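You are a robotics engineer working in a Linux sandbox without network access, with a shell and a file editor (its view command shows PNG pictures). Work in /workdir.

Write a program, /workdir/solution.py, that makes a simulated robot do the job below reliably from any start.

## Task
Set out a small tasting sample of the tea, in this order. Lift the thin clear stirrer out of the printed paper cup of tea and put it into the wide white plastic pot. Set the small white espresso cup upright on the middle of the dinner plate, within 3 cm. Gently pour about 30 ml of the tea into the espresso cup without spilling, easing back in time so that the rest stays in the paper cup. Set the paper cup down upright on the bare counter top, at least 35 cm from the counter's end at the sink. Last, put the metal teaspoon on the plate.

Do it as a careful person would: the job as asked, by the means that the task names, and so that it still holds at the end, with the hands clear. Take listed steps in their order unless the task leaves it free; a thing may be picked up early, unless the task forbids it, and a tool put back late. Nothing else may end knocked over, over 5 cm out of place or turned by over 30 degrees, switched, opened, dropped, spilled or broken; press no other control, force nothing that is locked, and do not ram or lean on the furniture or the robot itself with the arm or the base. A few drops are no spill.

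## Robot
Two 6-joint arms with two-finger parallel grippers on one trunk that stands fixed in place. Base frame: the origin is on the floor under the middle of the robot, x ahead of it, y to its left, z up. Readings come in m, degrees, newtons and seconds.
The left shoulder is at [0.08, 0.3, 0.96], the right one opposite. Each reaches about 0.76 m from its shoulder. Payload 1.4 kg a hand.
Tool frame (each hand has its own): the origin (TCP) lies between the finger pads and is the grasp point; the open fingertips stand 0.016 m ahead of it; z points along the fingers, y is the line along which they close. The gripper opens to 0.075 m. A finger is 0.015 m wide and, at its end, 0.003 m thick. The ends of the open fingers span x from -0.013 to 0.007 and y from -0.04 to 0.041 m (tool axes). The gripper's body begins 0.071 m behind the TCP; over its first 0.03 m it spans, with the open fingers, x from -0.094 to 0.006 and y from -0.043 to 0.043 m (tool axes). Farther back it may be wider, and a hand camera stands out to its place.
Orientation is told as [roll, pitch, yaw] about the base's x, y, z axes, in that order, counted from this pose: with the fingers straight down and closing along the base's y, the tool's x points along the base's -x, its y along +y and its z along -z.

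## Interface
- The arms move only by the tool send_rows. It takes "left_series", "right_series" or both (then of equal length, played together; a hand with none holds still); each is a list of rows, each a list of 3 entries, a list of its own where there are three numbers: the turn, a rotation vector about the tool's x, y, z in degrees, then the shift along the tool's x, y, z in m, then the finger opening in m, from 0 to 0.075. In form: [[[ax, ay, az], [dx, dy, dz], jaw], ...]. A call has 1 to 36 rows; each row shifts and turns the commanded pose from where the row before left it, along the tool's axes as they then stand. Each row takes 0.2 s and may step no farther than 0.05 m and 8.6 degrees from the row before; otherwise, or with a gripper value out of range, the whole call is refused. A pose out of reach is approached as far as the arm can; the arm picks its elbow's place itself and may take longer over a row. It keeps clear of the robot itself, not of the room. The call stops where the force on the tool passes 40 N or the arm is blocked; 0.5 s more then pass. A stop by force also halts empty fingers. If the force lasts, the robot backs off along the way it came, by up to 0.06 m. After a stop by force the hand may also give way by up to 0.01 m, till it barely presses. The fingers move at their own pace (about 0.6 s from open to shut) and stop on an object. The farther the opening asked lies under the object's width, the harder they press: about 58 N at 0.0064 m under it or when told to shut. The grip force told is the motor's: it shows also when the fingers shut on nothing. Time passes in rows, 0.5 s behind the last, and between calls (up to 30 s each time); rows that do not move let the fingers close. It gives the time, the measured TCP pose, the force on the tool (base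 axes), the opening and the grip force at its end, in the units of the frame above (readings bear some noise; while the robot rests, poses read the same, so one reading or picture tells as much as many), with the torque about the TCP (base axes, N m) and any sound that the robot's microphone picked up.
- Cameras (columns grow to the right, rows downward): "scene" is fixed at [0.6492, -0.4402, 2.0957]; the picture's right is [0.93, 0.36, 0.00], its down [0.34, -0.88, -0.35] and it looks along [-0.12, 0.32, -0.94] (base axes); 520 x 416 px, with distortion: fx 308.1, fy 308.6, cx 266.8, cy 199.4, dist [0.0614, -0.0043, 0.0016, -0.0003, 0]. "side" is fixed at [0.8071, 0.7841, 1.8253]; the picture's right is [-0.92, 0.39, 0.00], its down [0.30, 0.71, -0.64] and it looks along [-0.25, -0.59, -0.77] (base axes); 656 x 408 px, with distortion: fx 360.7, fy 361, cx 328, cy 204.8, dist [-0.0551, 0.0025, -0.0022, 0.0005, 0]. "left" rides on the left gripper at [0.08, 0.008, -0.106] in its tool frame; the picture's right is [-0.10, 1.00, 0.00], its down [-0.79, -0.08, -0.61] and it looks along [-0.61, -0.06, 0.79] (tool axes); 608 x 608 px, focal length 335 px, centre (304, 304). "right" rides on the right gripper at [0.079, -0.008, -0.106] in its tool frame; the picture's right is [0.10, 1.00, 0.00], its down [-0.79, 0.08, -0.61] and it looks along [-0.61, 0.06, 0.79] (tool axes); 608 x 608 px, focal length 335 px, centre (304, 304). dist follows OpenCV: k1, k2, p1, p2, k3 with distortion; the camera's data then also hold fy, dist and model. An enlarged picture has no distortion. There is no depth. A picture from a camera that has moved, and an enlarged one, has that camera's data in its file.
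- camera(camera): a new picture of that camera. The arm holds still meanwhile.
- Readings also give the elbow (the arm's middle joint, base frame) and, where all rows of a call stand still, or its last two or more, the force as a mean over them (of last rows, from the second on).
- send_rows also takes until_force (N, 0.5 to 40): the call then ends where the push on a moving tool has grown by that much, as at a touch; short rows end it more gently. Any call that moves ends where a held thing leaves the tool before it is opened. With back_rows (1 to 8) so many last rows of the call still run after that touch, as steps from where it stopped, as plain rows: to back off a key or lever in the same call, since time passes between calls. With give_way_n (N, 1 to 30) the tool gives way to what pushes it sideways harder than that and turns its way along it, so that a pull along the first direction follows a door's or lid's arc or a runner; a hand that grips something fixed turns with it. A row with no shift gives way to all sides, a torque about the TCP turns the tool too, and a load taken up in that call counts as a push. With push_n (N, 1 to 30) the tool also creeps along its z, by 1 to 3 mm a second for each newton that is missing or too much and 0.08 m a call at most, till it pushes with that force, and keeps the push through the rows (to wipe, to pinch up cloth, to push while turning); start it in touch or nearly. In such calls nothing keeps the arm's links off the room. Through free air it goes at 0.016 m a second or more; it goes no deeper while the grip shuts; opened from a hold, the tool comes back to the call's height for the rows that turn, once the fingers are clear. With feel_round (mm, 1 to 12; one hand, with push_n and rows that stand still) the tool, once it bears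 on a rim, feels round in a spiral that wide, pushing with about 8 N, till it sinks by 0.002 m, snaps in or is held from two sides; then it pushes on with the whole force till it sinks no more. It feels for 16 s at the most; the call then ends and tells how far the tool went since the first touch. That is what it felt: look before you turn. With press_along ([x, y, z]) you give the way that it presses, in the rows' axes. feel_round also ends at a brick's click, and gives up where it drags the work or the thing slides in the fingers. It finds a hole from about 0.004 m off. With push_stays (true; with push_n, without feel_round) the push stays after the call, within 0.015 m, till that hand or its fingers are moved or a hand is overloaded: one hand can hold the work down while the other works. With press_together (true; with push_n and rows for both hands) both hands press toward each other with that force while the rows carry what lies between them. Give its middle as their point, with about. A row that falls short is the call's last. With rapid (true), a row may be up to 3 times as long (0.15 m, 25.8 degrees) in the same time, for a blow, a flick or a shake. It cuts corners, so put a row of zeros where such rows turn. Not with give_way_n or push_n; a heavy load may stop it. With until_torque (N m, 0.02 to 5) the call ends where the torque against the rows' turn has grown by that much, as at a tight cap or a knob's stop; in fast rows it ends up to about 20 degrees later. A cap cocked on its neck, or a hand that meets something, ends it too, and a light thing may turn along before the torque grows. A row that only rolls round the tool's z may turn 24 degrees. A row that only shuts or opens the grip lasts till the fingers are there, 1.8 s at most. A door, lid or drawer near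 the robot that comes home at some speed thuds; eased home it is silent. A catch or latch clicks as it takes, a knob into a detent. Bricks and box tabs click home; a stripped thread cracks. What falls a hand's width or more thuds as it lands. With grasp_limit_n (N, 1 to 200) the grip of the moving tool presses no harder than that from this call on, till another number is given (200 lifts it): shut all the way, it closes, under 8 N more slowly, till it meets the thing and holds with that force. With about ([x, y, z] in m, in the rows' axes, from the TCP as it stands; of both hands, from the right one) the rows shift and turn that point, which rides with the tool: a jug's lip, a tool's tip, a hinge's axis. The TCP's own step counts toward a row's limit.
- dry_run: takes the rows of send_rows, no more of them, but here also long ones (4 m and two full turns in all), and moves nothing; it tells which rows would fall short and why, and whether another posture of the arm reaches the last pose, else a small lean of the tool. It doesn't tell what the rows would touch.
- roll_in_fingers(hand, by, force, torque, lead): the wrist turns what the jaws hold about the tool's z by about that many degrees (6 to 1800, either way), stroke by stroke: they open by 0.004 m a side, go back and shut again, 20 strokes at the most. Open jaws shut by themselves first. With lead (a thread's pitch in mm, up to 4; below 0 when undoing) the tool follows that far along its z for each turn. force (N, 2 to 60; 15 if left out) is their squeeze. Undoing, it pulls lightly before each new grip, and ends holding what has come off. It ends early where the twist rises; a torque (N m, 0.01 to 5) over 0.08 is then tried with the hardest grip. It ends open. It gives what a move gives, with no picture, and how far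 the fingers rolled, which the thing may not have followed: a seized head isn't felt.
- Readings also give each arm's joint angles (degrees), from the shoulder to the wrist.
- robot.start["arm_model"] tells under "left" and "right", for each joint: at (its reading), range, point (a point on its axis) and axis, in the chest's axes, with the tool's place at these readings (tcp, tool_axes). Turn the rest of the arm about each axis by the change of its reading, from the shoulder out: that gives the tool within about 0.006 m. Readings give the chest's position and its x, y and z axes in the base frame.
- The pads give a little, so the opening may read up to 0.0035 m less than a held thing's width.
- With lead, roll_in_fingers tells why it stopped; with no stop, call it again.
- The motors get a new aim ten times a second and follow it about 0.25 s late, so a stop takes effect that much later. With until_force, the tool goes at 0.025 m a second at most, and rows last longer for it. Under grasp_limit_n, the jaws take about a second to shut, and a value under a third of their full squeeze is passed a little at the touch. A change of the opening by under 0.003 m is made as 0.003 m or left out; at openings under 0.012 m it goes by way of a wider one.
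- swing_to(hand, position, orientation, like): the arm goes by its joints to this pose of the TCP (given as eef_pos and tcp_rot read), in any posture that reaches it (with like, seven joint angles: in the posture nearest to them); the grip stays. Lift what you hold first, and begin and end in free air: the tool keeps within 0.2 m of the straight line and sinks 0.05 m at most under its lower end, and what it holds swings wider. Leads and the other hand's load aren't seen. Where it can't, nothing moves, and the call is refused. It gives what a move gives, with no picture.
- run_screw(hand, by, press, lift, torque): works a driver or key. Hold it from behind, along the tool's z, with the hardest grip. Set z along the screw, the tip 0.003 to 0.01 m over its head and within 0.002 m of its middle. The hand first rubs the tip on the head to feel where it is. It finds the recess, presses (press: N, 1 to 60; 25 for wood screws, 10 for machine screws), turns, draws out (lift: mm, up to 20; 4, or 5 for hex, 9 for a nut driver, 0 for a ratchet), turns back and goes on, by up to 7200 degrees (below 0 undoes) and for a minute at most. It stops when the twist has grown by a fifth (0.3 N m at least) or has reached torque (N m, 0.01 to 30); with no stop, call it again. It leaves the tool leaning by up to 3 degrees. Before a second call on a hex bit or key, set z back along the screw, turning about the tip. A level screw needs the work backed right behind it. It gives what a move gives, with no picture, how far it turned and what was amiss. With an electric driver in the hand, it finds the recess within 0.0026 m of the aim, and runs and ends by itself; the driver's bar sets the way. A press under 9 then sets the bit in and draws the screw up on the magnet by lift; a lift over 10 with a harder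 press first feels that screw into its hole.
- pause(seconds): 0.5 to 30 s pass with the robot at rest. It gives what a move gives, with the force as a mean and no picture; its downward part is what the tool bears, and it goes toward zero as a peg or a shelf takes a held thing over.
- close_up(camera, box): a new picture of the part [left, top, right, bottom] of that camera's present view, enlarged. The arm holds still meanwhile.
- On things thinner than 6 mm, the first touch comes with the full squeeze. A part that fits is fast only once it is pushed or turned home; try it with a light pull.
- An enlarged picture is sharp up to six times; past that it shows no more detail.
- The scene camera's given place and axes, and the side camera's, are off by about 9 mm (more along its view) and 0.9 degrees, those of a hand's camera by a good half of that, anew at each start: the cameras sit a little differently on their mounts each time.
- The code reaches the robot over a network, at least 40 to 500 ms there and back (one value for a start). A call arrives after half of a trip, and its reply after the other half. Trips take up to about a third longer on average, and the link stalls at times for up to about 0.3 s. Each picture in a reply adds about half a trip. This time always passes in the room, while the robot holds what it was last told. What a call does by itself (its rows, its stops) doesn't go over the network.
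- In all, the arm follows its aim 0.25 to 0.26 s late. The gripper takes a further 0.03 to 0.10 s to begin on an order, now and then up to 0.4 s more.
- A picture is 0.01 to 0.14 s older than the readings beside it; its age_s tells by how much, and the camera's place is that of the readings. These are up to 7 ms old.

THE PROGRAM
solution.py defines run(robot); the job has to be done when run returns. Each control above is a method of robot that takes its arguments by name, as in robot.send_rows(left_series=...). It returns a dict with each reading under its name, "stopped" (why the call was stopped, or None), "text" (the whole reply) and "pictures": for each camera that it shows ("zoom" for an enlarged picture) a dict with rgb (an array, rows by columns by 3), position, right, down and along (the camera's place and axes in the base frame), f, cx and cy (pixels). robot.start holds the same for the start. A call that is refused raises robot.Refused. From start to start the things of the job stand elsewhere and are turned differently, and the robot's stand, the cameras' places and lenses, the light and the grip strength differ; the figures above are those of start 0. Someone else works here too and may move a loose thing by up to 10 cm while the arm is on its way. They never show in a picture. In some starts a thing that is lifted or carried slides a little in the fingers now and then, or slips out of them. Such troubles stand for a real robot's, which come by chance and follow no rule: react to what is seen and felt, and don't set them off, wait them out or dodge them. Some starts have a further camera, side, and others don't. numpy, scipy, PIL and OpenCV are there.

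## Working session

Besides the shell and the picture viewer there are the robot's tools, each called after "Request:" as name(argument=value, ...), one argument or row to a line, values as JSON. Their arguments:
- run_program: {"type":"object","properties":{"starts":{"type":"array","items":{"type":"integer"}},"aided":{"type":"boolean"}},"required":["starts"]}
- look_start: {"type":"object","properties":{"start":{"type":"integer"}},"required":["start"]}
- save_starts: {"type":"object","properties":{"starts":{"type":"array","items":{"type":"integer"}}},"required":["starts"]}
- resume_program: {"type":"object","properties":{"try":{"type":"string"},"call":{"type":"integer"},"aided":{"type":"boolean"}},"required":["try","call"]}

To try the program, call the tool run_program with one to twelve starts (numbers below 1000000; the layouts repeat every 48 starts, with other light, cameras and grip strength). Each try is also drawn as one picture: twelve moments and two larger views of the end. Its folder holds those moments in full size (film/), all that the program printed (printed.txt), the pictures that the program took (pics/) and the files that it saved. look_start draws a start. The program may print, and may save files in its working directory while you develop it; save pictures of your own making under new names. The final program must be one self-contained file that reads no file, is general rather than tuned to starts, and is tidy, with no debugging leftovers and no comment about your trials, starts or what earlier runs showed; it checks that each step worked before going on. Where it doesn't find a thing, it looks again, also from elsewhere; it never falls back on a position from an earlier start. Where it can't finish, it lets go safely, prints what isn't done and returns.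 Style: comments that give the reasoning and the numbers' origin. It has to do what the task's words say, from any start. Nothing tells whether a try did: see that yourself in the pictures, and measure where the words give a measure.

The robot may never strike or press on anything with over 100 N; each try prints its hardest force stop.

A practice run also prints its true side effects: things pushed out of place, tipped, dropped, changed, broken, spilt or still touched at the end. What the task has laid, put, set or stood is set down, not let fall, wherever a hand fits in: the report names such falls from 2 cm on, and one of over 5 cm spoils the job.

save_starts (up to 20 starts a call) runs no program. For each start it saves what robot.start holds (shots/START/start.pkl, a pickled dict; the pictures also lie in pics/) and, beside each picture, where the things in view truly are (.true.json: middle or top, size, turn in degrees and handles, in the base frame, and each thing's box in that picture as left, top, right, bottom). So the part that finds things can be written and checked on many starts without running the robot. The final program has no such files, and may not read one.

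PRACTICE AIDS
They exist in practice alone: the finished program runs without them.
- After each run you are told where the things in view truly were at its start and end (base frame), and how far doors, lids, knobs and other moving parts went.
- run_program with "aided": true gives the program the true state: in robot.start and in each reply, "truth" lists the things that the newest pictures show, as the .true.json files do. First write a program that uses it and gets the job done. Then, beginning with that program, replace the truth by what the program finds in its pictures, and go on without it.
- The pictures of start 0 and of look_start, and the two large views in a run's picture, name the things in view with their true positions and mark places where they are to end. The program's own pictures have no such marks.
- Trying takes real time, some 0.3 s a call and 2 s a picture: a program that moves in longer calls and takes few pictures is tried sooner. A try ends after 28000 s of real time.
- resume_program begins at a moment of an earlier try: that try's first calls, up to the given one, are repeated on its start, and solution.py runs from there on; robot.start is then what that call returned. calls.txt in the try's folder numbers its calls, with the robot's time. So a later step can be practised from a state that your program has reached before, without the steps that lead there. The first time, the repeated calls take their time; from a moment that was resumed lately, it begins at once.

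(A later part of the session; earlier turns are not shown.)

Request:
run_program(
  starts=[23696,90669,34779,59136,95110,83418,23394,88777,15082,8762,4121,74944],
)

```text
start 23696: the program ran to its end; ended at 392 s after 249 calls; force stops 0; side effects: none; picture: runs/053_start23696/film.png
truly, at the start (base frame, m): drink stirrer middle [0.559, -0.105, 0.907], turned -92.0 degrees; deli pot middle [0.732, -0.218, 0.881], turned 6.0 degrees; espresso cup middle [0.448, 0.127, 0.878], turned -103.0 degrees; dinner plate middle [0.755, 0.166, 0.862], turned 25.0 degrees; paper cup middle [0.55, -0.098, 0.894], turned -90.0 degrees; teaspoon middle [0.425, -0.201, 0.857], turned -180.0 degrees; ham pack middle [0.43, 0.55, 0.855], turned -90.0 degrees; deep steel pan middle [0.592, -0.518, 0.94], turned -1.0 degrees; burger press ram middle [0.79, 0.41, 1.058], slid to -0.0 (shut 0.0, open 0.097)
truly, at the end (base frame, m): drink stirrer middle [0.731, -0.204, 0.893], turned -84.0 degrees; deli pot middle [0.732, -0.218, 0.881], turned 6.0 degrees; espresso cup middle [0.747, 0.161, 0.883], turned -59.0 degrees; dinner plate middle [0.755, 0.166, 0.862], turned 25.0 degrees; paper cup middle [0.625, 0.366, 0.894], turned -42.0 degrees; teaspoon middle [0.737, 0.226, 0.873], turned -171.0 degrees; ham pack middle [0.43, 0.55, 0.855], turned -90.0 degrees
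truly, parts that move: burger press ram slides from 0 (shut) to 97 (open) mm: -0 at the start, -0 to -0 on the way, -0 at the end; burger press lever turns from 0 (shut) to 92 (open) degrees: -0 at the start, -0 to -0 on the way, -0 at the end
While trying to set the espresso cup on the plate: the espresso cup has slipped out of the fingers.
While trying to set the espresso cup on the plate: the espresso cup is no longer where it was.
All done; the sample reads 28 ml.

start 90669: the program ran to its end; ended at 269 s after 166 calls; force stops 0; side effects: none; picture: runs/053_start90669/film.png
truly, at the start (base frame, m): deli pot middle [0.695, -0.5, 0.881], turned 82.0 degrees; espresso cup middle [0.459, -0.341, 0.878], turned 69.0 degrees; dinner plate middle [0.667, -0.23, 0.862], turned -99.0 degrees; paper cup middle [0.55, -0.498, 0.894], turned -90.0 degrees; cooled counter top top [0.71, 0.55, 0.85], turned -90.0 degrees; teaspoon middle [0.369, -0.52, 0.857], turned -19.0 degrees; ham pack middle [0.43, 0.15, 0.855], turned -90.0 degrees; cooled counter defrost button middle [0.322, -0.541, 0.678], slid to -0.0 (shut 0.0, open 0.004); cooled counter standby button middle [0.322, -0.541, 0.663], slid to -0.0 (shut 0.0, open 0.004); mince portion middle [0.66, 0.27, 0.889], turned 56.0 degrees; mince portion middle [0.66, 0.37, 0.889], turned 67.0 degrees; mince portion middle [0.66, 0.47, 0.889], turned -174.0 degrees; prep board middle [0.71, 0.37, 0.859], turned -88.0 degrees; mince portion middle [0.76, 0.37, 0.889], turned -101.0 degrees; mince portion middle [0.76, 0.47, 0.889], turned 175.0 degrees
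truly, at the end (base frame, m): drink stirrer middle [0.704, -0.49, 0.89], turned -41.0 degrees; deli pot middle [0.695, -0.5, 0.881], turned 81.0 degrees; espresso cup middle [0.679, -0.221, 0.883], turned 43.0 degrees; dinner plate middle [0.667, -0.23, 0.862], turned -99.0 degrees; paper cup middle [0.528, -0.065, 0.894], turned -44.0 degrees; cooled counter top top [0.71, 0.55, 0.85], turned -90.0 degrees; teaspoon middle [0.66, -0.294, 0.873], turned -14.0 degrees
truly, parts that move: cooled counter defrost button slides from 0 (shut) to 4 (open) mm: -0 at the start, -0 to -0 on the way, -0 at the end; cooled counter standby button slides from 0 (shut) to 4 (open) mm: -0 at the start, -0 to -0 on the way, -0 at the end; burger press ram slides from 0 (shut) to 97 (open) mm: -0 at the start, -0 to -0 on the way, -0 at the end; burger press lever turns from 0 (shut) to 92 (open) degrees: -0 at the start, -0 to -0 on the way, -0 at the end; condenser panel turns from 0 (shut) to 95 (open) degrees: 0 at the start, 0 to 0 on the way, 0 at the end
All done; the sample reads 30 ml.

start 34779: the program ran to its end; ended at 335 s after 163 calls; force stops 0; side effects: none; picture: runs/053_start34779/film.png
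truly, at the start (base frame, m): deli pot middle [0.7, -0.628, 0.881], turned -42.0 degrees; espresso cup middle [0.344, -0.296, 0.878], turned -128.0 degrees; dinner plate middle [0.7, -0.237, 0.862], turned 66.0 degrees; paper cup middle [0.55, -0.498, 0.894], turned -90.0 degrees; cooled counter top top [0.71, 0.55, 0.85], turned -90.0 degrees; teaspoon middle [0.425, -0.547, 0.857], turned 144.0 degrees; ham pack middle [0.43, 0.15, 0.855], turned -90.0 degrees; mince portion middle [0.66, 0.27, 0.889], turned 56.0 degrees; mince portion middle [0.66, 0.37, 0.889], turned 67.0 degrees; mince portion middle [0.66, 0.47, 0.889], turned -174.0 degrees; prep board middle [0.71, 0.37, 0.859], turned -88.0 degrees; mince portion middle [0.76, 0.37, 0.889], turned -101.0 degrees; mince portion middle [0.76, 0.47, 0.889], turned 175.0 degrees
truly, at the end (base frame, m): drink stirrer middle [0.701, -0.615, 0.891], turned -10.0 degrees; deli pot middle [0.7, -0.628, 0.881], turned -42.0 degrees; espresso cup middle [0.691, -0.242, 0.883], turned -163.0 degrees; dinner plate middle [0.7, -0.237, 0.862], turned 66.0 degrees; paper cup middle [0.543, -0.082, 0.894], turned -42.0 degrees; cooled counter top top [0.71, 0.55, 0.85], turned -90.0 degrees; teaspoon middle [0.668, -0.178, 0.874], turned -155.0 degrees
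truly, parts that move: burger press ram slides from 0 (shut) to 97 (open) mm: -0 at the start, -0 to -0 on the way, -0 at the end; burger press lever turns from 0 (shut) to 92 (open) degrees: -0 at the start, -0 to -0 on the way, -0 at the end
All done; the sample reads 30 ml.

start 59136: the program ran to its end; ended at 304 s after 168 calls; force stops 0; side effects: none; picture: runs/053_start59136/film.png
truly, at the start (base frame, m): deli pot middle [0.686, -0.525, 0.881], turned 169.0 degrees; espresso cup middle [0.432, -0.27, 0.878], turned 137.0 degrees; dinner plate middle [0.72, -0.246, 0.862], turned -102.0 degrees; paper cup middle [0.55, -0.498, 0.894], turned -90.0 degrees; cooled counter top top [0.71, 0.55, 0.85], turned -90.0 degrees; teaspoon middle [0.363, -0.652, 0.857], turned -30.0 degrees; ham pack middle [0.43, 0.15, 0.855], turned -90.0 degrees; cooled counter defrost button middle [0.322, -0.541, 0.678], slid to -0.0 (shut 0.0, open 0.004); mince portion middle [0.66, 0.27, 0.889], turned 56.0 degrees; cooled counter standby button middle [0.322, -0.541, 0.663], slid to -0.0 (shut 0.0, open 0.004); mince portion middle [0.66, 0.37, 0.889], turned 67.0 degrees; mince portion middle [0.66, 0.47, 0.889], turned -174.0 degrees; prep board middle [0.71, 0.37, 0.859], turned -88.0 degrees; mince portion middle [0.76, 0.37, 0.889], turned -101.0 degrees; mince portion middle [0.76, 0.47, 0.889], turned 175.0 degrees
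truly, at the end (base frame, m): drink stirrer middle [0.681, -0.537, 0.89], turned 159.0 degrees; deli pot middle [0.686, -0.525, 0.881], turned 169.0 degrees; espresso cup middle [0.712, -0.245, 0.883], turned 172.0 degrees; dinner plate middle [0.72, -0.246, 0.862], turned -102.0 degrees; paper cup middle [0.551, -0.1, 0.894], turned -47.0 degrees; cooled counter top top [0.71, 0.55, 0.85], turned -90.0 degrees; teaspoon middle [0.709, -0.31, 0.873], turned -15.0 degrees
truly, parts that move: cooled counter defrost button slides from 0 (shut) to 4 (open) mm: -0 at the start, -0 to -0 on the way, -0 at the end; cooled counter standby button slides from 0 (shut) to 4 (open) mm: -0 at the start, -0 to -0 on the way, -0 at the end; burger press ram slides from 0 (shut) to 97 (open) mm: -0 at the start, -0 to -0 on the way, -0 at the end; burger press lever turns from 0 (shut) to 92 (open) degrees: -0 at the start, -0 to -0 on the way, -0 at the end
All done; the sample reads 30 ml.

start 95110: the program ran to its end; ended at 341 s after 199 calls; force stops 0; side effects: none; picture: runs/053_start95110/film.png
truly, at the start (base frame, m): drink stirrer middle [0.559, -0.505, 0.907], turned -92.0 degrees; deli pot middle [0.657, -0.658, 0.881], turned -95.0 degrees; espresso cup middle [0.406, -0.259, 0.878], turned -6.0 degrees; dinner plate middle [0.702, -0.286, 0.862], turned 9.0 degrees; paper cup middle [0.55, -0.498, 0.894], turned -90.0 degrees; cooled counter top top [0.71, 0.55, 0.85], turned -90.0 degrees; teaspoon middle [0.384, -0.572, 0.857], turned -6.0 degrees; ham pack middle [0.43, 0.15, 0.855], turned -90.0 degrees; cooled counter defrost button middle [0.322, -0.541, 0.678], slid to -0.0 (shut 0.0, open 0.004); mince portion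 middle [0.66, 0.27, 0.889], turned 56.0 degrees; cooled counter standby button middle [0.322, -0.541, 0.663], slid to -0.0 (shut 0.0, open 0.004); mince portion middle [0.66, 0.37, 0.889], turned 67.0 degrees; mince portion middle [0.66, 0.47, 0.889], turned -174.0 degrees; prep board middle [0.71, 0.37, 0.859], turned -88.0 degrees; mince portion middle [0.76, 0.37, 0.889], turned -101.0 degrees; mince portion middle [0.76, 0.47, 0.889], turned 175.0 degrees
truly, at the end (base frame, m): drink stirrer middle [0.663, -0.646, 0.891], turned -25.0 degrees; deli pot middle [0.657, -0.658, 0.881], turned -95.0 degrees; espresso cup middle [0.718, -0.29, 0.883], turned -8.0 degrees; dinner plate middle [0.702, -0.286, 0.862], turned 9.0 degrees; paper cup middle [0.569, -0.103, 0.894], turned -49.0 degrees; cooled counter top top [0.71, 0.55, 0.85], turned -90.0 degrees; teaspoon middle [0.691, -0.258, 0.862], turned 28.0 degrees
truly, parts that move: cooled counter defrost button slides from 0 (shut) to 4 (open) mm: -0 at the start, -0 to -0 on the way, -0 at the end; cooled counter standby button slides from 0 (shut) to 4 (open) mm: -0 at the start, -0 to -0 on the way, -0 at the end; burger press ram slides from 0 (shut) to 97 (open) mm: -0 at the start, -0 to -0 on the way, -0 at the end; burger press lever turns from 0 (shut) to 92 (open) degrees: -0 at the start, -0 to -0 on the way, -0 at the end
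While trying to put the teaspoon on the plate: the teaspoon has slipped out of the fingers.
All done; the sample reads 29 ml.

start 83418: the program ran to its end; ended at 322 s after 195 calls; force stops 0; side effects: none; picture: runs/053_start83418/film.png
truly, at the start (base frame, m): drink stirrer middle [0.559, -0.505, 0.907], turned -92.0 degrees; deli pot middle [0.713, -0.569, 0.881], turned -172.0 degrees; espresso cup middle [0.364, -0.272, 0.878], turned -55.0 degrees; dinner plate middle [0.702, -0.225, 0.862], turned 95.0 degrees; paper cup middle [0.55, -0.498, 0.894], turned -90.0 degrees; cooled counter top top [0.71, 0.55, 0.85], turned -90.0 degrees; teaspoon middle [0.567, -0.612, 0.857], turned 35.0 degrees; ham pack middle [0.43, 0.15, 0.855], turned -90.0 degrees; cooled counter defrost button middle [0.322, -0.541, 0.678], slid to -0.0 (shut 0.0, open 0.004); cooled counter standby button middle [0.322, -0.541, 0.663], slid to -0.0 (shut 0.0, open 0.004); mince portion middle [0.66, 0.27, 0.889], turned 56.0 degrees; mince portion middle [0.66, 0.37, 0.889], turned 67.0 degrees; mince portion middle [0.66, 0.47, 0.889], turned -174.0 degrees; prep board middle [0.71, 0.37, 0.859], turned -88.0 degrees; mince portion middle [0.76, 0.37, 0.889], turned -101.0 degrees; mince portion middle [0.76, 0.47, 0.889], turned 175.0 degrees
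truly, at the end (base frame, m): drink stirrer middle [0.715, -0.555, 0.891], turned -17.0 degrees; deli pot middle [0.713, -0.569, 0.881], turned -172.0 degrees; espresso cup middle [0.714, -0.228, 0.883], turned -18.0 degrees; dinner plate middle [0.702, -0.225, 0.862], turned 95.0 degrees; paper cup middle [0.537, -0.073, 0.894], turned -43.0 degrees; cooled counter top top [0.71, 0.55, 0.85], turned -90.0 degrees; teaspoon middle [0.684, -0.167, 0.869], turned 43.0 degrees
truly, parts that move: cooled counter defrost button slides from 0 (shut) to 4 (open) mm: -0 at the start, -0 to -0 on the way, -0 at the end; cooled counter standby button slides from 0 (shut) to 4 (open) mm: -0 at the start, -0 to -0 on the way, -0 at the end; burger press ram slides from 0 (shut) to 97 (open) mm: -0 at the start, -0 to -0 on the way, -0 at the end; burger press lever turns from 0 (shut) to 92 (open) degrees: -0 at the start, -0 to -0 on the way, -0 at the end
While trying to set the espresso cup on the plate: the espresso cup is no longer where it was.
All done; the sample reads 28 ml.

start 23394: the program ran to its end; ended at 291 s after 170 calls; force stops 0; side effects: none; picture: runs/053_start23394/film.png
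truly, at the start (base frame, m): drink stirrer middle [0.559, -0.405, 0.907], turned -92.0 degrees; deli pot middle [0.709, -0.494, 0.881], turned -69.0 degrees; espresso cup middle [0.447, -0.266, 0.878], turned -107.0 degrees; dinner plate middle [0.64, -0.21, 0.862], turned 173.0 degrees; paper cup middle [0.55, -0.398, 0.894], turned -90.0 degrees; cooled counter top top [0.71, 0.65, 0.85], turned -90.0 degrees; teaspoon middle [0.421, -0.534, 0.857], turned 103.0 degrees; ham pack middle [0.43, 0.25, 0.855], turned -90.0 degrees; mince portion middle [0.66, 0.37, 0.889], turned 56.0 degrees; cooled counter defrost button middle [0.322, -0.441, 0.678], slid to -0.0 (shut 0.0, open 0.004); cooled counter standby button middle [0.322, -0.441, 0.663], slid to -0.0 (shut 0.0, open 0.004); mince portion middle [0.66, 0.47, 0.889], turned 67.0 degrees; prep board middle [0.71, 0.47, 0.859], turned -88.0 degrees; mince portion middle [0.66, 0.57, 0.889], turned -174.0 degrees; mince portion middle [0.76, 0.47, 0.889], turned -101.0 degrees; deep steel pan middle [0.592, -0.818, 0.94], turned -1.0 degrees
truly, at the end (base frame, m): drink stirrer middle [0.716, -0.483, 0.891], turned -30.0 degrees; deli pot middle [0.709, -0.494, 0.881], turned -69.0 degrees; espresso cup middle [0.636, -0.213, 0.883], turned -147.0 degrees; dinner plate middle [0.64, -0.21, 0.862], turned 173.0 degrees; paper cup middle [0.522, -0.02, 0.894], turned -44.0 degrees; cooled counter top top [0.71, 0.65, 0.85], turned -90.0 degrees; teaspoon middle [0.65, -0.271, 0.869], turned 168.0 degrees
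truly, parts that move: cooled counter defrost button slides from 0 (shut) to 4 (open) mm: -0 at the start, -0 to -0 on the way, -0 at the end; cooled counter standby button slides from 0 (shut) to 4 (open) mm: -0 at the start, -0 to -0 on the way, -0 at the end; burger press ram slides from 0 (shut) to 97 (open) mm: -0 at the start, -0 to -0 on the way, -0 at the end; burger press lever turns from 0 (shut) to 92 (open) degrees: -0 at the start, -0 to -0 on the way, -0 at the end
All done; the sample reads 29 ml.

start 88777: the program ran to its end; ended at 274 s after 169 calls; force stops 0; side effects: none; picture: runs/053_start88777/film.png
truly, at the start (base frame, m): drink stirrer middle [0.559, -0.405, 0.907], turned -92.0 degrees; deli pot middle [0.688, -0.475, 0.881], turned -27.0 degrees; espresso cup middle [0.49, -0.241, 0.878], turned -21.0 degrees; dinner plate middle [0.731, -0.155, 0.862], turned 157.0 degrees; paper cup middle [0.55, -0.398, 0.894], turned -90.0 degrees; cooled counter top top [0.71, 0.65, 0.85], turned -90.0 degrees; teaspoon middle [0.433, -0.423, 0.857], turned -20.0 degrees; ham pack middle [0.43, 0.25, 0.855], turned -90.0 degrees; mince portion middle [0.66, 0.37, 0.889], turned 56.0 degrees; cooled counter defrost button middle [0.322, -0.441, 0.678], slid to -0.0 (shut 0.0, open 0.004); cooled counter standby button middle [0.322, -0.441, 0.663], slid to -0.0 (shut 0.0, open 0.004); mince portion middle [0.66, 0.47, 0.889], turned 67.0 degrees; prep board middle [0.71, 0.47, 0.859], turned -88.0 degrees; mince portion middle [0.66, 0.57, 0.889], turned -174.0 degrees; mince portion middle [0.76, 0.47, 0.889], turned -101.0 degrees; deep steel pan middle [0.592, -0.818, 0.94], turned -1.0 degrees
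truly, at the end (base frame, m): drink stirrer middle [0.691, -0.462, 0.89], turned -7.0 degrees; deli pot middle [0.688, -0.475, 0.881], turned -27.0 degrees; espresso cup middle [0.731, -0.16, 0.883], turned -6.0 degrees; dinner plate middle [0.731, -0.155, 0.862], turned 157.0 degrees; paper cup middle [0.517, -0.037, 0.894], turned -44.0 degrees; cooled counter top top [0.71, 0.65, 0.85], turned -90.0 degrees; teaspoon middle [0.697, -0.102, 0.869], turned 12.0 degrees
truly, parts that move: cooled counter defrost button slides from 0 (shut) to 4 (open) mm: -0 at the start, -0 to -0 on the way, -0 at the end; cooled counter standby button slides from 0 (shut) to 4 (open) mm: -0 at the start, -0 to -0 on the way, -0 at the end; burger press ram slides from 0 (shut) to 97 (open) mm: -0 at the start, -0 to -0 on the way, -0 at the end; burger press lever turns from 0 (shut) to 92 (open) degrees: -0 at the start, -0 to -0 on the way, -0 at the end
All done; the sample reads 29 ml.

start 15082: the simulator could not run this start; take another

start 8762: the program ran to its end; ended at 340 s after 169 calls; force stops 0; side effects: none; picture: runs/053_start8762/film.png
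truly, at the start (base frame, m): drink stirrer middle [0.559, -0.505, 0.907], turned -92.0 degrees; deli pot middle [0.685, -0.589, 0.881], turned -156.0 degrees; espresso cup middle [0.474, -0.31, 0.878], turned 100.0 degrees; dinner plate middle [0.649, -0.318, 0.862], turned -89.0 degrees; paper cup middle [0.55, -0.498, 0.894], turned -90.0 degrees; cooled counter top top [0.71, 0.55, 0.85], turned -90.0 degrees; teaspoon middle [0.452, -0.477, 0.857], turned 99.0 degrees; ham pack middle [0.43, 0.15, 0.855], turned -90.0 degrees; cooled counter defrost button middle [0.322, -0.541, 0.678], slid to -0.0 (shut 0.0, open 0.004); mince portion middle [0.66, 0.27, 0.889], turned 56.0 degrees; cooled counter standby button middle [0.322, -0.541, 0.663], slid to -0.0 (shut 0.0, open 0.004); mince portion middle [0.66, 0.37, 0.889], turned 67.0 degrees; mince portion middle [0.66, 0.47, 0.889], turned -174.0 degrees; prep board middle [0.71, 0.37, 0.859], turned -88.0 degrees; mince portion middle [0.76, 0.37, 0.889], turned -101.0 degrees; mince portion middle [0.76, 0.47, 0.889], turned 175.0 degrees
truly, at the end (base frame, m): drink stirrer middle [0.691, -0.577, 0.89], turned -21.0 degrees; deli pot middle [0.685, -0.589, 0.881], turned -156.0 degrees; espresso cup middle [0.645, -0.312, 0.883], turned 159.0 degrees; dinner plate middle [0.649, -0.318, 0.862], turned -89.0 degrees; paper cup middle [0.585, -0.109, 0.894], turned -55.0 degrees; cooled counter top top [0.71, 0.55, 0.85], turned -90.0 degrees; teaspoon middle [0.638, -0.37, 0.868], turned 153.0 degrees
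truly, parts that move: cooled counter defrost button slides from 0 (shut) to 4 (open) mm: -0 at the start, -0 to -0 on the way, -0 at the end; cooled counter standby button slides from 0 (shut) to 4 (open) mm: -0 at the start, -0 to -0 on the way, -0 at the end; burger press ram slides from 0 (shut) to 97 (open) mm: -0 at the start, -0 to -0 on the way, -0 at the end; burger press lever turns from 0 (shut) to 92 (open) degrees: -0 at the start, -0 to -0 on the way, -0 at the end; condenser panel turns from 0 (shut) to 95 (open) degrees: 0 at the start, 0 to 0 on the way, 0 at the end
All done; the sample reads 30 ml.

start 4121: the program ran to its end; ended at 352 s after 175 calls; force stops 0; side effects: none; picture: runs/053_start4121/film.png
truly, at the start (base frame, m): drink stirrer middle [0.559, -0.505, 0.907], turned -92.0 degrees; deli pot middle [0.659, -0.545, 0.881], turned -72.0 degrees; espresso cup middle [0.473, -0.336, 0.878], turned -159.0 degrees; dinner plate middle [0.771, -0.26, 0.862], turned 104.0 degrees; paper cup middle [0.55, -0.498, 0.894], turned -90.0 degrees; cooled counter top top [0.71, 0.55, 0.85], turned -90.0 degrees; teaspoon middle [0.459, -0.591, 0.857], turned 92.0 degrees; ham pack middle [0.43, 0.15, 0.855], turned -90.0 degrees; cooled counter defrost button middle [0.322, -0.541, 0.678], slid to -0.0 (shut 0.0, open 0.004); cooled counter standby button middle [0.322, -0.541, 0.663], slid to -0.0 (shut 0.0, open 0.004); mince portion middle [0.66, 0.27, 0.889], turned 56.0 degrees; mince portion middle [0.66, 0.37, 0.889], turned 67.0 degrees; mince portion middle [0.66, 0.47, 0.889], turned -174.0 degrees; prep board middle [0.71, 0.37, 0.859], turned -88.0 degrees; mince portion middle [0.76, 0.37, 0.889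], turned -101.0 degrees; mince portion middle [0.76, 0.47, 0.889], turned 175.0 degrees
truly, at the end (base frame, m): drink stirrer middle [0.664, -0.532, 0.89], turned -28.0 degrees; deli pot middle [0.659, -0.545, 0.881], turned -73.0 degrees; espresso cup middle [0.757, -0.266, 0.883], turned -173.0 degrees; dinner plate middle [0.771, -0.26, 0.862], turned 104.0 degrees; paper cup middle [0.582, -0.104, 0.894], turned -50.0 degrees; cooled counter top top [0.71, 0.55, 0.85], turned -90.0 degrees; teaspoon middle [0.765, -0.321, 0.869], turned 154.0 degrees
truly, parts that move: cooled counter defrost button slides from 0 (shut) to 4 (open) mm: -0 at the start, -0 to -0 on the way, -0 at the end; cooled counter standby button slides from 0 (shut) to 4 (open) mm: -0 at the start, -0 to -0 on the way, -0 at the end; burger press ram slides from 0 (shut) to 97 (open) mm: -0 at the start, -0 to -0 on the way, -0 at the end; burger press lever turns from 0 (shut) to 92 (open) degrees: -0 at the start, -0 to -0 on the way, -0 at the end
All done; the sample reads 29 ml.

start 74944: the program ran to its end; ended at 156 s after 97 calls; force stops 0; side effects: none; picture: runs/053_start74944/film.png
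truly, at the start (base frame, m): deli pot middle [0.663, -0.683, 0.881], turned 168.0 degrees; espresso cup middle [0.377, -0.465, 0.878], turned 83.0 degrees; dinner plate middle [0.709, -0.314, 0.862], turned 8.0 degrees; paper cup middle [0.55, -0.598, 0.894], turned -90.0 degrees; cooled counter top top [0.71, 0.45, 0.85], turned -90.0 degrees; teaspoon middle [0.393, -0.622, 0.857], turned 83.0 degrees; cooled counter defrost button middle [0.322, -0.641, 0.678], slid to -0.0 (shut 0.0, open 0.004); ham pack middle [0.43, 0.05, 0.855], turned -90.0 degrees; cooled counter standby button middle [0.322, -0.641, 0.663], slid to -0.0 (shut 0.0, open 0.004); mince portion middle [0.66, 0.27, 0.889], turned 67.0 degrees; mince portion middle [0.66, 0.37, 0.889], turned -174.0 degrees; mince portion middle [0.66, 0.17, 0.889], turned 56.0 degrees; prep board middle [0.71, 0.27, 0.859], turned -88.0 degrees; mince portion middle [0.76, 0.27, 0.889], turned -101.0 degrees; mince portion middle [0.76, 0.37, 0.889], turned 175.0 degrees
truly, at the end (base frame, m): drink stirrer middle [0.67, -0.672, 0.89], turned -32.0 degrees; deli pot middle [0.663, -0.683, 0.881], turned 168.0 degrees; espresso cup middle [0.377, -0.465, 0.878], turned 83.0 degrees; dinner plate middle [0.709, -0.314, 0.862], turned 8.0 degrees; paper cup middle [0.55, -0.598, 0.894], turned -89.0 degrees; cooled counter top top [0.71, 0.45, 0.85], turned -90.0 degrees; teaspoon middle [0.393, -0.622, 0.857], turned 83.0 degrees; cooled counter defrost button middle [0.322, -0.641, 0.678], slid to -0.0 (shut 0.0, open 0.004); cooled counter standby button middle [0.322, -0.641, 0.663], slid to -0.0 (shut 0.0, open 0.004)
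truly, parts that move: cooled counter defrost button slides from 0 (shut) to 4 (open) mm: -0 at the start, -0 to -0 on the way, -0 at the end; cooled counter standby button slides from 0 (shut) to 4 (open) mm: -0 at the start, -0 to -0 on the way, -0 at the end
While trying to set the espresso cup on the plate: neither arm can reach the espresso cup and take it on.
While trying to set the espresso cup on the plate: neither arm can reach the espresso cup and take it on.
While trying to set the espresso cup on the plate: neither arm can reach the espresso cup and take it on.
While trying to set the espresso cup on the plate: neither arm can reach the espresso cup and take it on.
While trying to set the espresso cup on the plate: neither arm can reach the espresso cup and take it on.
While trying to set the espresso cup on the plate: neither arm can reach the espresso cup and take it on.
While trying to set the espresso cup on the plate: neither arm can reach the espresso cup and take it on.
While trying to set the espresso cup on the plate: neither arm can reach the espresso cup and take it on.
Giving up: eight attempts to set the espresso cup on the plate have failed.
Not done: set the espresso cup on the plate.
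Not done: pour the sample.
Not done: set the paper cup down.
Not done: put the teaspoon on the plate.
```

View /workdir/runs/053_start74944/film.png

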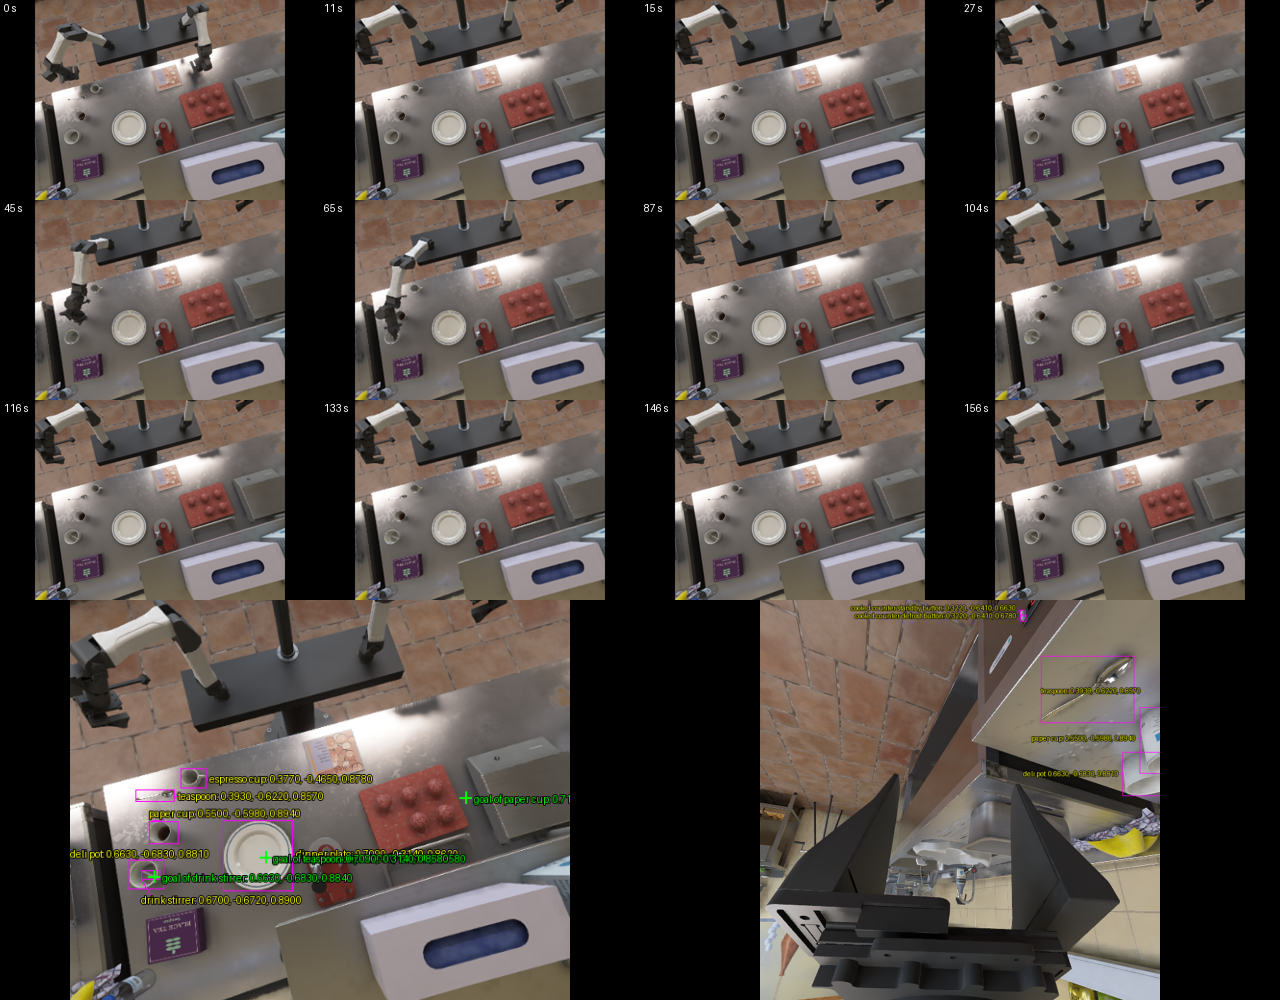

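```bash
cd /workdir && cat src/e_plan.py; ls -d runs/*_start16 runs/*_start64 runs/*_start112 runs/*_start160 runs/*_start208 runs/*_start256 runs/*_start304 runs/*_start352 2>/dev/null; cat dry.py
```

```text
# ---------------------------------------------------------------------------- the map and the planner

class Cell:
    """The robot, the map of the counter, and ways through it."""

    def __init__(self, robot):
        self.robot, self.readings = robot, robot.start
        self.misreading = Misreading()
        self.arms = [Arm(self, "right"), Arm(self, "left")]
        self.overhead = Overhead(self)
        self.plate, self.pot, self.cup, self.espresso = Plate(), Pot(), PaperCup(), EspressoCup()
        self.spoon, self.stirrer = Spoon(), Stirrer()
        self.front, self.end = 0.0, -9.0   # the counter's edges, once seen
        self.bare = None                   # rows of x, y and the radius of bare counter there

    def call(self, control, **arguments):
        reply = getattr(self.robot, control)(**arguments)
        if "left_eef_pos" in reply:
            self.readings = reply
        return reply

    def holder(self, thing):
        return next((arm for arm in self.arms if arm.load is thing), None)

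    def nearest_arm(self, thing):
        return min(self.arms, key=lambda arm: np.linalg.norm(arm.root - thing.place))

    def standing(self):
        things = self.plate, self.pot, self.cup, self.espresso, self.spoon, self.stirrer
        return [t for t in things if t.pose is not None and not self.holder(t)]

    def landmarks(self):
        return [t for t in self.standing() if t.seen and t not in (self.spoon, self.stirrer)]

    # -- weighing poses

    def in_the_way(self, arm):
        """The other arm's balls, if it has a load; an empty one is parked."""
        return [ball for other in self.arms if other is not arm and other.load is not None
                for ball in other.balls(other.pose, other.jaw, other.grip)]

    def gap(self, arm, balls, skip=None):
        """The least distance of each set of this arm's balls from the counter and what stands or is held over it."""
        x, y, z, r = np.moveaxis(balls, -1, 0)
        # Past the counter's end come the sink's rim, 5 cm higher, and farther on a pan 15 cm high.
        sink = np.interp(self.end - y, [0.02, 0.05, 0.13, 0.17], [0, 0.06, 0.06, 0.17])
        floor = COUNTER + sink * (x + r > self.front)
        if self.plate.pose is not None:
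            floor = np.maximum(floor, self.plate.surface(balls[..., :3], 0.7 * r))
        gaps = z - r - floor + 0.012 * ((r > 0.0015) & (r < 0.005))   # the fingertips may touch down
        posts = [post for t in self.standing() if t is not skip for post in t.posts()]
        posts += [(*ball[:2], ball[3] + 0.03, ball[2] + ball[3] + 0.03) for ball in self.in_the_way(arm)]
        for px, py, radius, top in posts:
            beside = np.maximum(np.hypot(x - px, y - py) - radius, 0)
            gaps = np.minimum(gaps, np.hypot(beside, np.maximum(z - top, 0)) - r)
        return gaps.min(-1)

    def strain(self, arm, tools, opening, skip=None, grips=None, load=None):
        """A cost for each row of tool poses (... x k x 4 x 4): infinite where one is out of reach or
        collides, about 1 where it only just works, near 0 with 25 mm or degrees to spare."""
        joints, slack = arm.solve(tools)
        cost, reached = np.full(slack.shape[:-1], np.inf), slack.min(-1) > 1
        if reached.any():
            grips = None if grips is None else np.broadcast_to(grips, tools.shape)[reached]
            gap = self.gap(arm, arm.balls(tools[reached], opening, grips, load), skip).min(-1)
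            bent = ((joints[reached][..., 4:] - [90, 0]) / 140) ** 2   # a straight wrist errs least
            # Within 5 mm of full stretch, the elbow's friction reads as a force of 25 N and more.
            spare = slack[reached].min(-1)
            cost[reached] = (np.exp(-spare / 12) + 3 * np.exp(-spare / 2.5) + bent.sum(-1).max(-1)
                             + np.where(gap > 0, np.exp(-gap / 0.006), np.inf))
        return cost

    def access(self, arm, thing, tools, opening, rise, glide=0.0):
        """The cost of coming and going at these grasps with open fingers, and of lifting from them."""
        back, up = thing.approach
        ways = [backed(tools, share * back, share * up) for share in (0, 0.5, 1)] + [backed(tools, glide, rise)]
        return self.strain(arm, np.stack(ways, -3), opening, thing)

    def placing(self, thing, poses, costs, rise):
        """A function that weighs setting the thing down at each of the poses, for an arm and its grips."""
        def weigh(arm, grips):
            tools = poses[:, None] @ np.linalg.inv(grips)
            return costs[:, None] + self.access(arm, thing, tools, thing.parting, rise, thing.glide)

        return weigh

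    def best_grasp(self, thing, weigh, rise):
        """The cost, arm, tool pose and grip that best suit both taking the thing and what `weigh` has to follow."""
        tools, grips, costs = thing.grasps()
        best = np.inf, None, None, None
        for arm in self.arms:
            cost = costs + self.access(arm, thing, tools, thing.opening, rise)
            able = np.isfinite(cost)
            if able.any():
                distinct, which = np.unique(grips[able].round(6), axis=0, return_inverse=True)
                cost[able] += weigh(arm, distinct).min(0)[which.ravel()]
                k = cost.argmin()
                best = min(best, (cost[k], arm, tools[k], grips[k]), key=lambda plan: plan[0])
        return best

    def bare_spots(self, room):
        """Places with this much bare counter around them that are clear of the things as they now stand."""
        spots = self.bare[self.bare[:, 2] > room]
        for thing in self.standing():
            reach = 0.07 if thing is self.spoon else thing.radius
            spots = spots[np.linalg.norm(spots[:, :2] - thing.place[:2], axis=1) > reach + room]
        spots = spots[spots[:, 0] < self.plate.place[0]]   # farther back the tall clutter begins
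        return np.c_[spots[:, :2], np.full(len(spots), COUNTER)], 0.5 * np.exp((room - spots[:, 2]) / 0.015)

    def stopovers(self, thing, weigh, rise):
        """Poses on the counter, each with the cost of taking the thing anew there and finishing."""
        spots, crowded = self.bare_spots(0.075 if thing is self.spoon else 0.055)
        near = np.argsort(np.linalg.norm(spots - (thing.place + self.plate.place) / 2, axis=1))[:150:3]
        k, angle = combinations(near, np.arange(0, 360, 15))
        poses, (_, grips, costs) = rigid(about(2, angle), spots[k.astype(int)]), thing.grasps()
        onward = np.full(len(poses), np.inf)
        for arm in self.arms:
            finish = costs + weigh(arm, grips).min(0)
            good = [g for g in np.argsort(finish)[:6] if np.isfinite(finish[g])]
            if good:
                taking = self.placing(thing, poses, crowded[k.astype(int)], rise)(arm, grips[good])
                onward = np.minimum(onward, (taking + finish[good]).min(1))
        return poses[np.isfinite(onward)], onward[np.isfinite(onward)]

    # -- travelling

    def travel(self, arm, goal):
        """Takes the lowest way to the goal that keeps 25 mm from everything, as far as its ends allow."""
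        start, ways = arm.pose, []
        for lift, pull in zip(*combinations([0, 0.025, 0.05, 0.09, 0.14, 0.2, 0.28], [0, 0.06, 0.12])):
            top = min(start[2, 3], goal[2, 3]) + lift
            a, b = (shifted(p, max(top - p[2, 3], 0) * UP - pull * (top > p[2, 3]) * heading(arm.azimuth_of(p[:3, 3])))
                    for p in (start, goal))
            for across in (arm.around, arm.by_joints):
                path = np.concatenate([straight(start, a, 5)[:-1], across(a, b, 24), straight(b, goal, 5)[1:]])
                joints, slack = arm.solve(path)
                if slack.min() < min(2, slack[0], slack[-1]) - 0.01 or np.abs(np.diff(joints, axis=0)).max() > 30:
                    continue
                if isinstance(arm.load, Vessel) and tilt_of(path @ arm.grip).max() > tilt_of(start @ arm.grip) + 12:
                    continue
                gap = self.gap(arm, arm.balls(path, arm.jaw, arm.grip))
                allowed = [gap[k] + 0.25 * shift_between(path, path[k]) for k in (0, -1)]
                ways.append(((gap - np.minimum(np.minimum(*allowed), 0.025)).min(), path))
            if ways and max(way[0] for way in ways) > -0.004:
                break
        spare, path = max(ways, key=lambda way: min(way[0], -0.004), default=(-1, None))
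        if spare < -0.018:
            raise Trouble(f"no clear way for the {arm.side} arm")
        arm.go(path, *((0.12, 25) if isinstance(arm.load, Vessel) else (0.2, 38)))

    def vantage(self, arm, tool, back, up):
        """A pose with room around it, as nearly as can be this far back and up from the tool pose."""
        less, more = combinations([0, 0.02, 0.04, 0.07, 0.1], [-0.03, -0.015, 0, 0.02, 0.04, 0.07])
        poses = backed(tool, (back - less)[:, None], (up + more)[:, None])
        cost = self.strain(arm, poses[:, None], arm.jaw, grips=arm.grip) + 4 * np.hypot(less, more)
        return poses[cost.argmin()]

    def rest(self, arm):
        """Raises an empty hand over the things and swings it out to its side, off the counter."""
        parked = arm.facing(-70.0 * arm.sign, 0.33, COUNTER + 0.23, 65)
        if shift_between(arm.pose, parked) > 0.05:
            if arm.pose[2, 3] < COUNTER + 0.13:
                arm.slide(self.vantage(arm, arm.pose, 0.01, COUNTER + 0.15 - arm.pose[2, 3]), 0.15)
            arm.jaw = OPEN
            self.travel(arm, parked)

    def step_aside(self, arm, thing):
        """Takes a loaded hand out of the lines in which the scene camera and the other hand see the thing.
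        It stays over the counter, in case its load should slip."""
        swing, inward = combinations(np.arange(-50, 51, 5.0), np.arange(-0.04, 0.33, 0.02))
        table = rigid(about(2, swing), arm.root) @ rigid(place=-arm.root)
        poses = table @ shifted(arm.pose, 0.01 * UP - inward[:, None] * heading(arm.azimuth_of(arm.pose[:3, 3])))
        other = next(other for other in self.arms if other is not arm)
        sights = [self.overhead.lens.eye - thing.place] + [other.root + UP - thing.place] * (arm.load is self.cup)
        balls = arm.balls(poses, arm.jaw, arm.grip)
        clear = np.min([np.linalg.norm(np.cross(balls[..., :3] - thing.place, unit(sight)), axis=-1) - balls[..., 3]
                        for sight in sights], axis=(0, 2))
        cost = (self.strain(arm, poses[:, None], arm.jaw, grips=arm.grip) + (poses[:, 0, 3] < self.front + 0.05)
                + 60 * np.maximum(thing.radius + 0.03 - clear, 0) + 2 * shift_between(poses, arm.pose))
        self.travel(arm, poses[cost.argmin()])

    # -- finding things

    def may_stand(self, thing, place):
        """Whether a place is on the plate or the counter's free front, and not taken by another vessel."""
        if thing is self.plate or not self.plate.seen:
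            return True
        distance = {t: np.linalg.norm((place - t.place)[:2]) / t.radius for t in self.landmarks() if t is not thing}
        # The print on the boxes at the back and on the packs to the left can look like a spoon.
        depth, length = (0.37, 0.72) if thing is self.spoon else (0.6, np.inf)
        on_counter = 0.01 < place[0] - self.front < depth and 0.01 < place[1] - self.end < length
        return (distance.pop(self.plate) < 1 or on_counter) and min(distance.values(), default=1) >= 1

    def confirm(self, thing, guesses, least, close_up):
        """Whether the thing shows that much likeness at one of the guesses; if so, the map takes over the best."""
        best = least, None, None
        for guess in guesses:
            if thing is self.plate and self.overhead.correction is None:
                self.overhead.gauge(thing, guess)
            if thing is not self.plate and self.plate.seen:
                guess = rigid(guess[:3, :3], [*guess[:2, 3], self.plate.surface(guess[:3, 3])])
            picture = close_up(guess[:3, 3] + 0.03 * UP, 2 * thing.radius + 0.06)
            look = *thing.examine(picture, guess), picture
            self.note("examine", None, picture, thing.edges(picture.eye, look[1]), thing, *look[:2])  # DEBUG
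            best = max(best, look, key=lambda b: b[0])
            if best[0] > thing.sure:
                break
        if best[1] is None:
            return False
        _, thing.pose, thing.view = best
        if thing is self.espresso:
            thing.pose = rigid(about(2, handle_bearing(thing.view, thing)), thing.place)
        return True

    def found_in(self, chart, thing, close_up):
        """Whether one of the chart's four likeliest places for the thing, or its last, stands up to a close look."""
        guesses = [(score, pose) for score, pose in peaks(chart, thing, 15) if self.may_stand(thing, pose[:3, 3])]
        for score, guess in guesses[:4]: self.note("peak", None, chart, None, thing, score, guess)  # DEBUG
        guesses = [pose for score, pose in guesses[:4] if score > 0.25] + [thing.pose] * (thing.pose is not None)
        return self.confirm(thing, guesses, thing.likely, close_up)

    def search(self, thing):
        """Looks for the thing all over the counter with the scene camera: in a plain picture, then in enlargements."""
        def found_in(chart):
            return self.found_in(chart, thing, self.overhead.close_up)

        if thing is not self.spoon and found_in(self.overhead.chart()):   # the spoon is too thin for that chart
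            return True
        if thing is self.plate or not self.plate.seen:
            return found_in(self.overhead.fine_chart((0.25, -0.8), (0.95, 0.6), 0.002))
        low, high = (self.front - 0.05, self.end - 0.05), (self.plate.place[0] + 0.15, self.end + 0.55)
        farther = (low[0], high[1] - 0.15), (high[0], high[1] + 0.35)
        return any(found_in(self.overhead.fine_chart(*part)) for part in ((low, high), farther))

    def search_by_hand(self, thing):
        """Looks for it through the hands, from lookouts that show about 20 cm of the counter each.
        Known things are masked, for from aslant the plate's border mimics the spoon."""
        known = [carry(t.pose, t.hull) for t in self.landmarks() if t is not self.plate or thing is self.spoon]
        for along, depth in [(along, depth) for along in (0.12, 0.33, 0.54) for depth in (0.05, 0.19, 0.33)]:
            middle = np.array([self.front + depth, self.end + along, COUNTER])
            arm = self.peer_at(middle, 0.32)
            if arm is None:
                continue
            view = arm.picture()
            arm.sight(view)
            view = arm.past_fingers(view)
            chart = Chart([view.without(*known)], middle - 0.25, middle + 0.25, 0.0011)
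            found = arm.calibrated and self.found_in(chart, thing, partial(arm.close_up, view))
            self.rest(arm)
            if found:
                return True
        return False

    def locate(self, things, thorough=True):
        """Brings the map up to date on these things: first where they were, and failing that anywhere."""
        for thing in things:
            last_place = [thing.pose] * (thing.pose is not None)
            thing.seen = self.confirm(thing, last_place, thing.sure, self.overhead.close_up)
        for thing in things:
            thing.seen = thing.seen or self.search(thing)
        for thing in things:
            thing.seen = thing.seen or thorough and self.plate.seen and self.search_by_hand(thing)

    def lookout(self, arm, place, lowest):
        """The cost, arm and tool pose from which the hand's camera best looks down on the place, at about 52 degrees.
        For a far place the hand has to roll, which brings the camera up from under it."""
        aside, radius, height, pitch, roll = combinations(
            np.arange(-20, 21, 5), np.arange(0.3, 0.76, 0.04), np.arange(lowest, 0.5, 0.04), np.arange(0, 81, 10),
            [-100, -70, 0, 70, 100])
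        tools = arm.facing(arm.azimuth_of(place) + aside, radius[:, None], COUNTER + height[:, None], pitch)
        tools = tools @ rigid(about(2, roll))
        back = unit(carry(tools, CAMERA[None])[:, 0] - place)
        right, down, along = CAMERA_AXES @ np.einsum("nji,nj->in", tools[:, :3, :3], -back)
        slope = np.degrees(np.arcsin(back[:, 2]))
        # The picture reaches to 0.9, and its lower half shows the fingers. Farther back the tall clutter begins.
        good = (np.abs(right) < 0.65 * along) & (np.abs(down + 0.35 * along) < 0.3 * along)
        good &= (np.abs(slope - 52) < 11) & (tools[:, 0, 3] < self.front + 0.3)
        for *middle, size in self.in_the_way(arm):
            good &= np.linalg.norm(np.cross(middle - place, back), axis=1) > size + 0.04
        cost = np.full(len(tools), np.inf)
        cost[good] = self.strain(arm, tools[good, None], OPEN) + ((slope[good] - 52) / 12) ** 2 + height[good]
        return cost.min(), arm, tools[cost.argmin()]

    def peer_at(self, place, lowest):
        """Brings an empty hand to a lookout on the place, at least so high over the counter; that arm, or None."""
        lookouts = [self.lookout(arm, place, lowest) for arm in self.arms if arm.load is None]
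        cost, arm, tool = min(lookouts, key=lambda lookout: lookout[0])
        if np.isinf(cost):
            return None
        self.note("lookout", arm, None, None, None, (cost, *tool[:3, 3], np.degrees(np.arcsin(unit(carry(tool, CAMERA[None])[0] - place)[2])), arm.solve(tool)[0][5]), None)  # DEBUG
        self.travel(arm, tool)
        return arm

    def look_into(self, vessel):
        """A close-up of the vessel from aslant, through an empty hand, and the vessel as it lies in it; or None."""
        mouth = vessel.place + (vessel.height - 0.02) * UP
        arm = self.peer_at(mouth, 0.2)
        if arm is None:
            return None
        view, seen, share = arm.picture(), copy.copy(vessel), 0
        if arm.sight(view).fits:
            seen.view = arm.close_up(arm.past_fingers(view), mouth)
            share, seen.pose = vessel.examine(seen.view, vessel.pose)
            self.note("examine", None, seen.view, seen.edges(seen.view.eye), vessel, share, seen.pose)  # DEBUG
        self.rest(arm)
        return seen if share > vessel.likely else None

    def calibrate(self, arm):
        """The arm's first look: from high up, at all the things. Its readings may be 6 degrees off, the map 3 cm."""
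        if arm.calibrated:
            return
        middle = np.mean([t.place for t in self.landmarks()], axis=0)
        for aside, pitch in ((0, 48), (15, 40), (-15, 56)):
            arm.jaw = OPEN
            self.travel(arm, arm.facing(arm.azimuth_of(middle) + aside, 0.36, COUNTER + 0.25, pitch))
            with suppress(Trouble):
                if arm.sight(arm.picture()).fits:
                    return
        raise Trouble(f"the {arm.side} hand's camera does not find the things")
runs/011_start16
runs/019_start16
runs/020_start16
runs/022_start16
runs/050_start352
"""dry run of the job's planning on a kinematic fake, with the truth in place of the pictures"""
import sys, time, traceback, numpy as np, importlib
import tools, fake
import solution as S
from solution import *
S.print=lambda *a: S.out(*a)
def dry(start, verbose=False):
    S.LINES.clear(); S.LOG.clear()
    T=tools.truth(start); rb=fake.Fake(start); job=S.Job(rb)
    def pos(n): t=T[n]; return np.array(t.get('centre',t.get('top')))
    cup=pos('paper cup'); 
    ey=T['espresso cup']['yaw']
    job.plate.pose=rigid(place=[*pos('dinner plate')[:2],.85]); job.pot.pose=rigid(place=[*pos('plastic pot')[:2],.85]); job.cup.pose=rigid(place=[*cup[:2],.85])
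    job.espresso.pose=rigid(about(2,ey),[*(pos('espresso cup')-.01*heading(ey))[:2],.85])
    if 'teaspoon' in T: job.spoon.pose=rigid(about(2,T['teaspoon']['yaw']),[*pos('teaspoon')[:2],.85])
    else: return 'nospoon'
    job.stirrer.pose=rigid(about(2,-38.)@about(1,28.),job.cup.place+[0,0,.005]-.02*heading(-38.)); job.stirrer.vessel=job.cup
    for t in job.standing(): t.seen=True
    job.tea=75.
    chart=job.overhead.chart(); job.front,job.end=counter_edges(chart,job.plate)
    room=bare_room(chart,job.front,job.end); job.bare=np.dstack([chart.ground[...,:2],room])[::8,::8].reshape(-1,3)
    job.locate=lambda *a,**k:None
    end=job.end; job.end=-9.
    job.aim=lambda *a,**k:None
    def find():
        if np.linalg.norm((job.stirrer.place-job.pot.place)[:2])<.04: job.stirrer.vessel=job.pot
    def survey():
        loaded=next((a for a in job.arms if a.load is not None),None)
        for a in job.arms:
            if a is not loaded: job.rest(a)
        if loaded is None: find()
        else: job.step_aside(loaded,job.pot if loaded.load is job.stirrer else job.plate)
        if job.unread: job.sample,job.unread=job.contents(job.espresso),False
    job.survey=survey
    def contents(v):
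        job.look_into(v)
        return 70. if v is job.cup else 17. if job.sample==0 else 30.
    job.contents=contents
    def cal(arm):
        if arm.calibrated: return
        middle=np.mean([t.place for t in job.landmarks()],axis=0); arm.jaw=OPEN
        job.travel(arm,arm.facing(arm.azimuth_of(middle),.36,COUNTER+.25,48)); arm.calibrated=True
    job.calibrate=cal
    def first():
        for a in job.arms: job.rest(a)
        job.end=end; [job.calibrate(job.nearest_arm(t)) for t in job.landmarks()]
    job.first_survey=first
    for a in job.arms:
        a.sight=lambda *x:Sighting(False,{}); a.picture=lambda:job.overhead.lens
        a.holding=lambda a=a:a.load is not None
        a.touch_down=lambda goal,a=a:a.slide(goal,.04)
    def soft(h,p,R):
        a=job.arms[h=='left']; c=a.inverse(rigid(R,p))[0]; q=a.inverse(a.reading())[0]
        T=a.forward(c-np.clip(c-q,*LEAD)); return T[:3,3],T[:3,:3]
    rb.soft=soft
    t0=time.time(); res='ok'
    try: job.work()
    except Exception as e: res=traceback.format_exc() if not isinstance(e,Trouble) else str(e)
    info=[l.strip() for l in S.LINES if l.startswith(('  plan','While','  pour')) or 'lookout' in l or ' pour ' in l]
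    if verbose: print('\n'.join(S.LINES))
    return '%s | sim %.0f s, %d calls, cpu %.0f s\n     '%(res,rb.r['time_s'],rb.calls,time.time()-t0)+'\n     '.join(info)
print=S._print
if __name__=='__main__':
    ss=[int(a) for a in sys.argv[1:]]
    for s in ss or [s for s in tools.starts() if s<48]: print(s,dry(s,len(ss)==1),flush=True)
```

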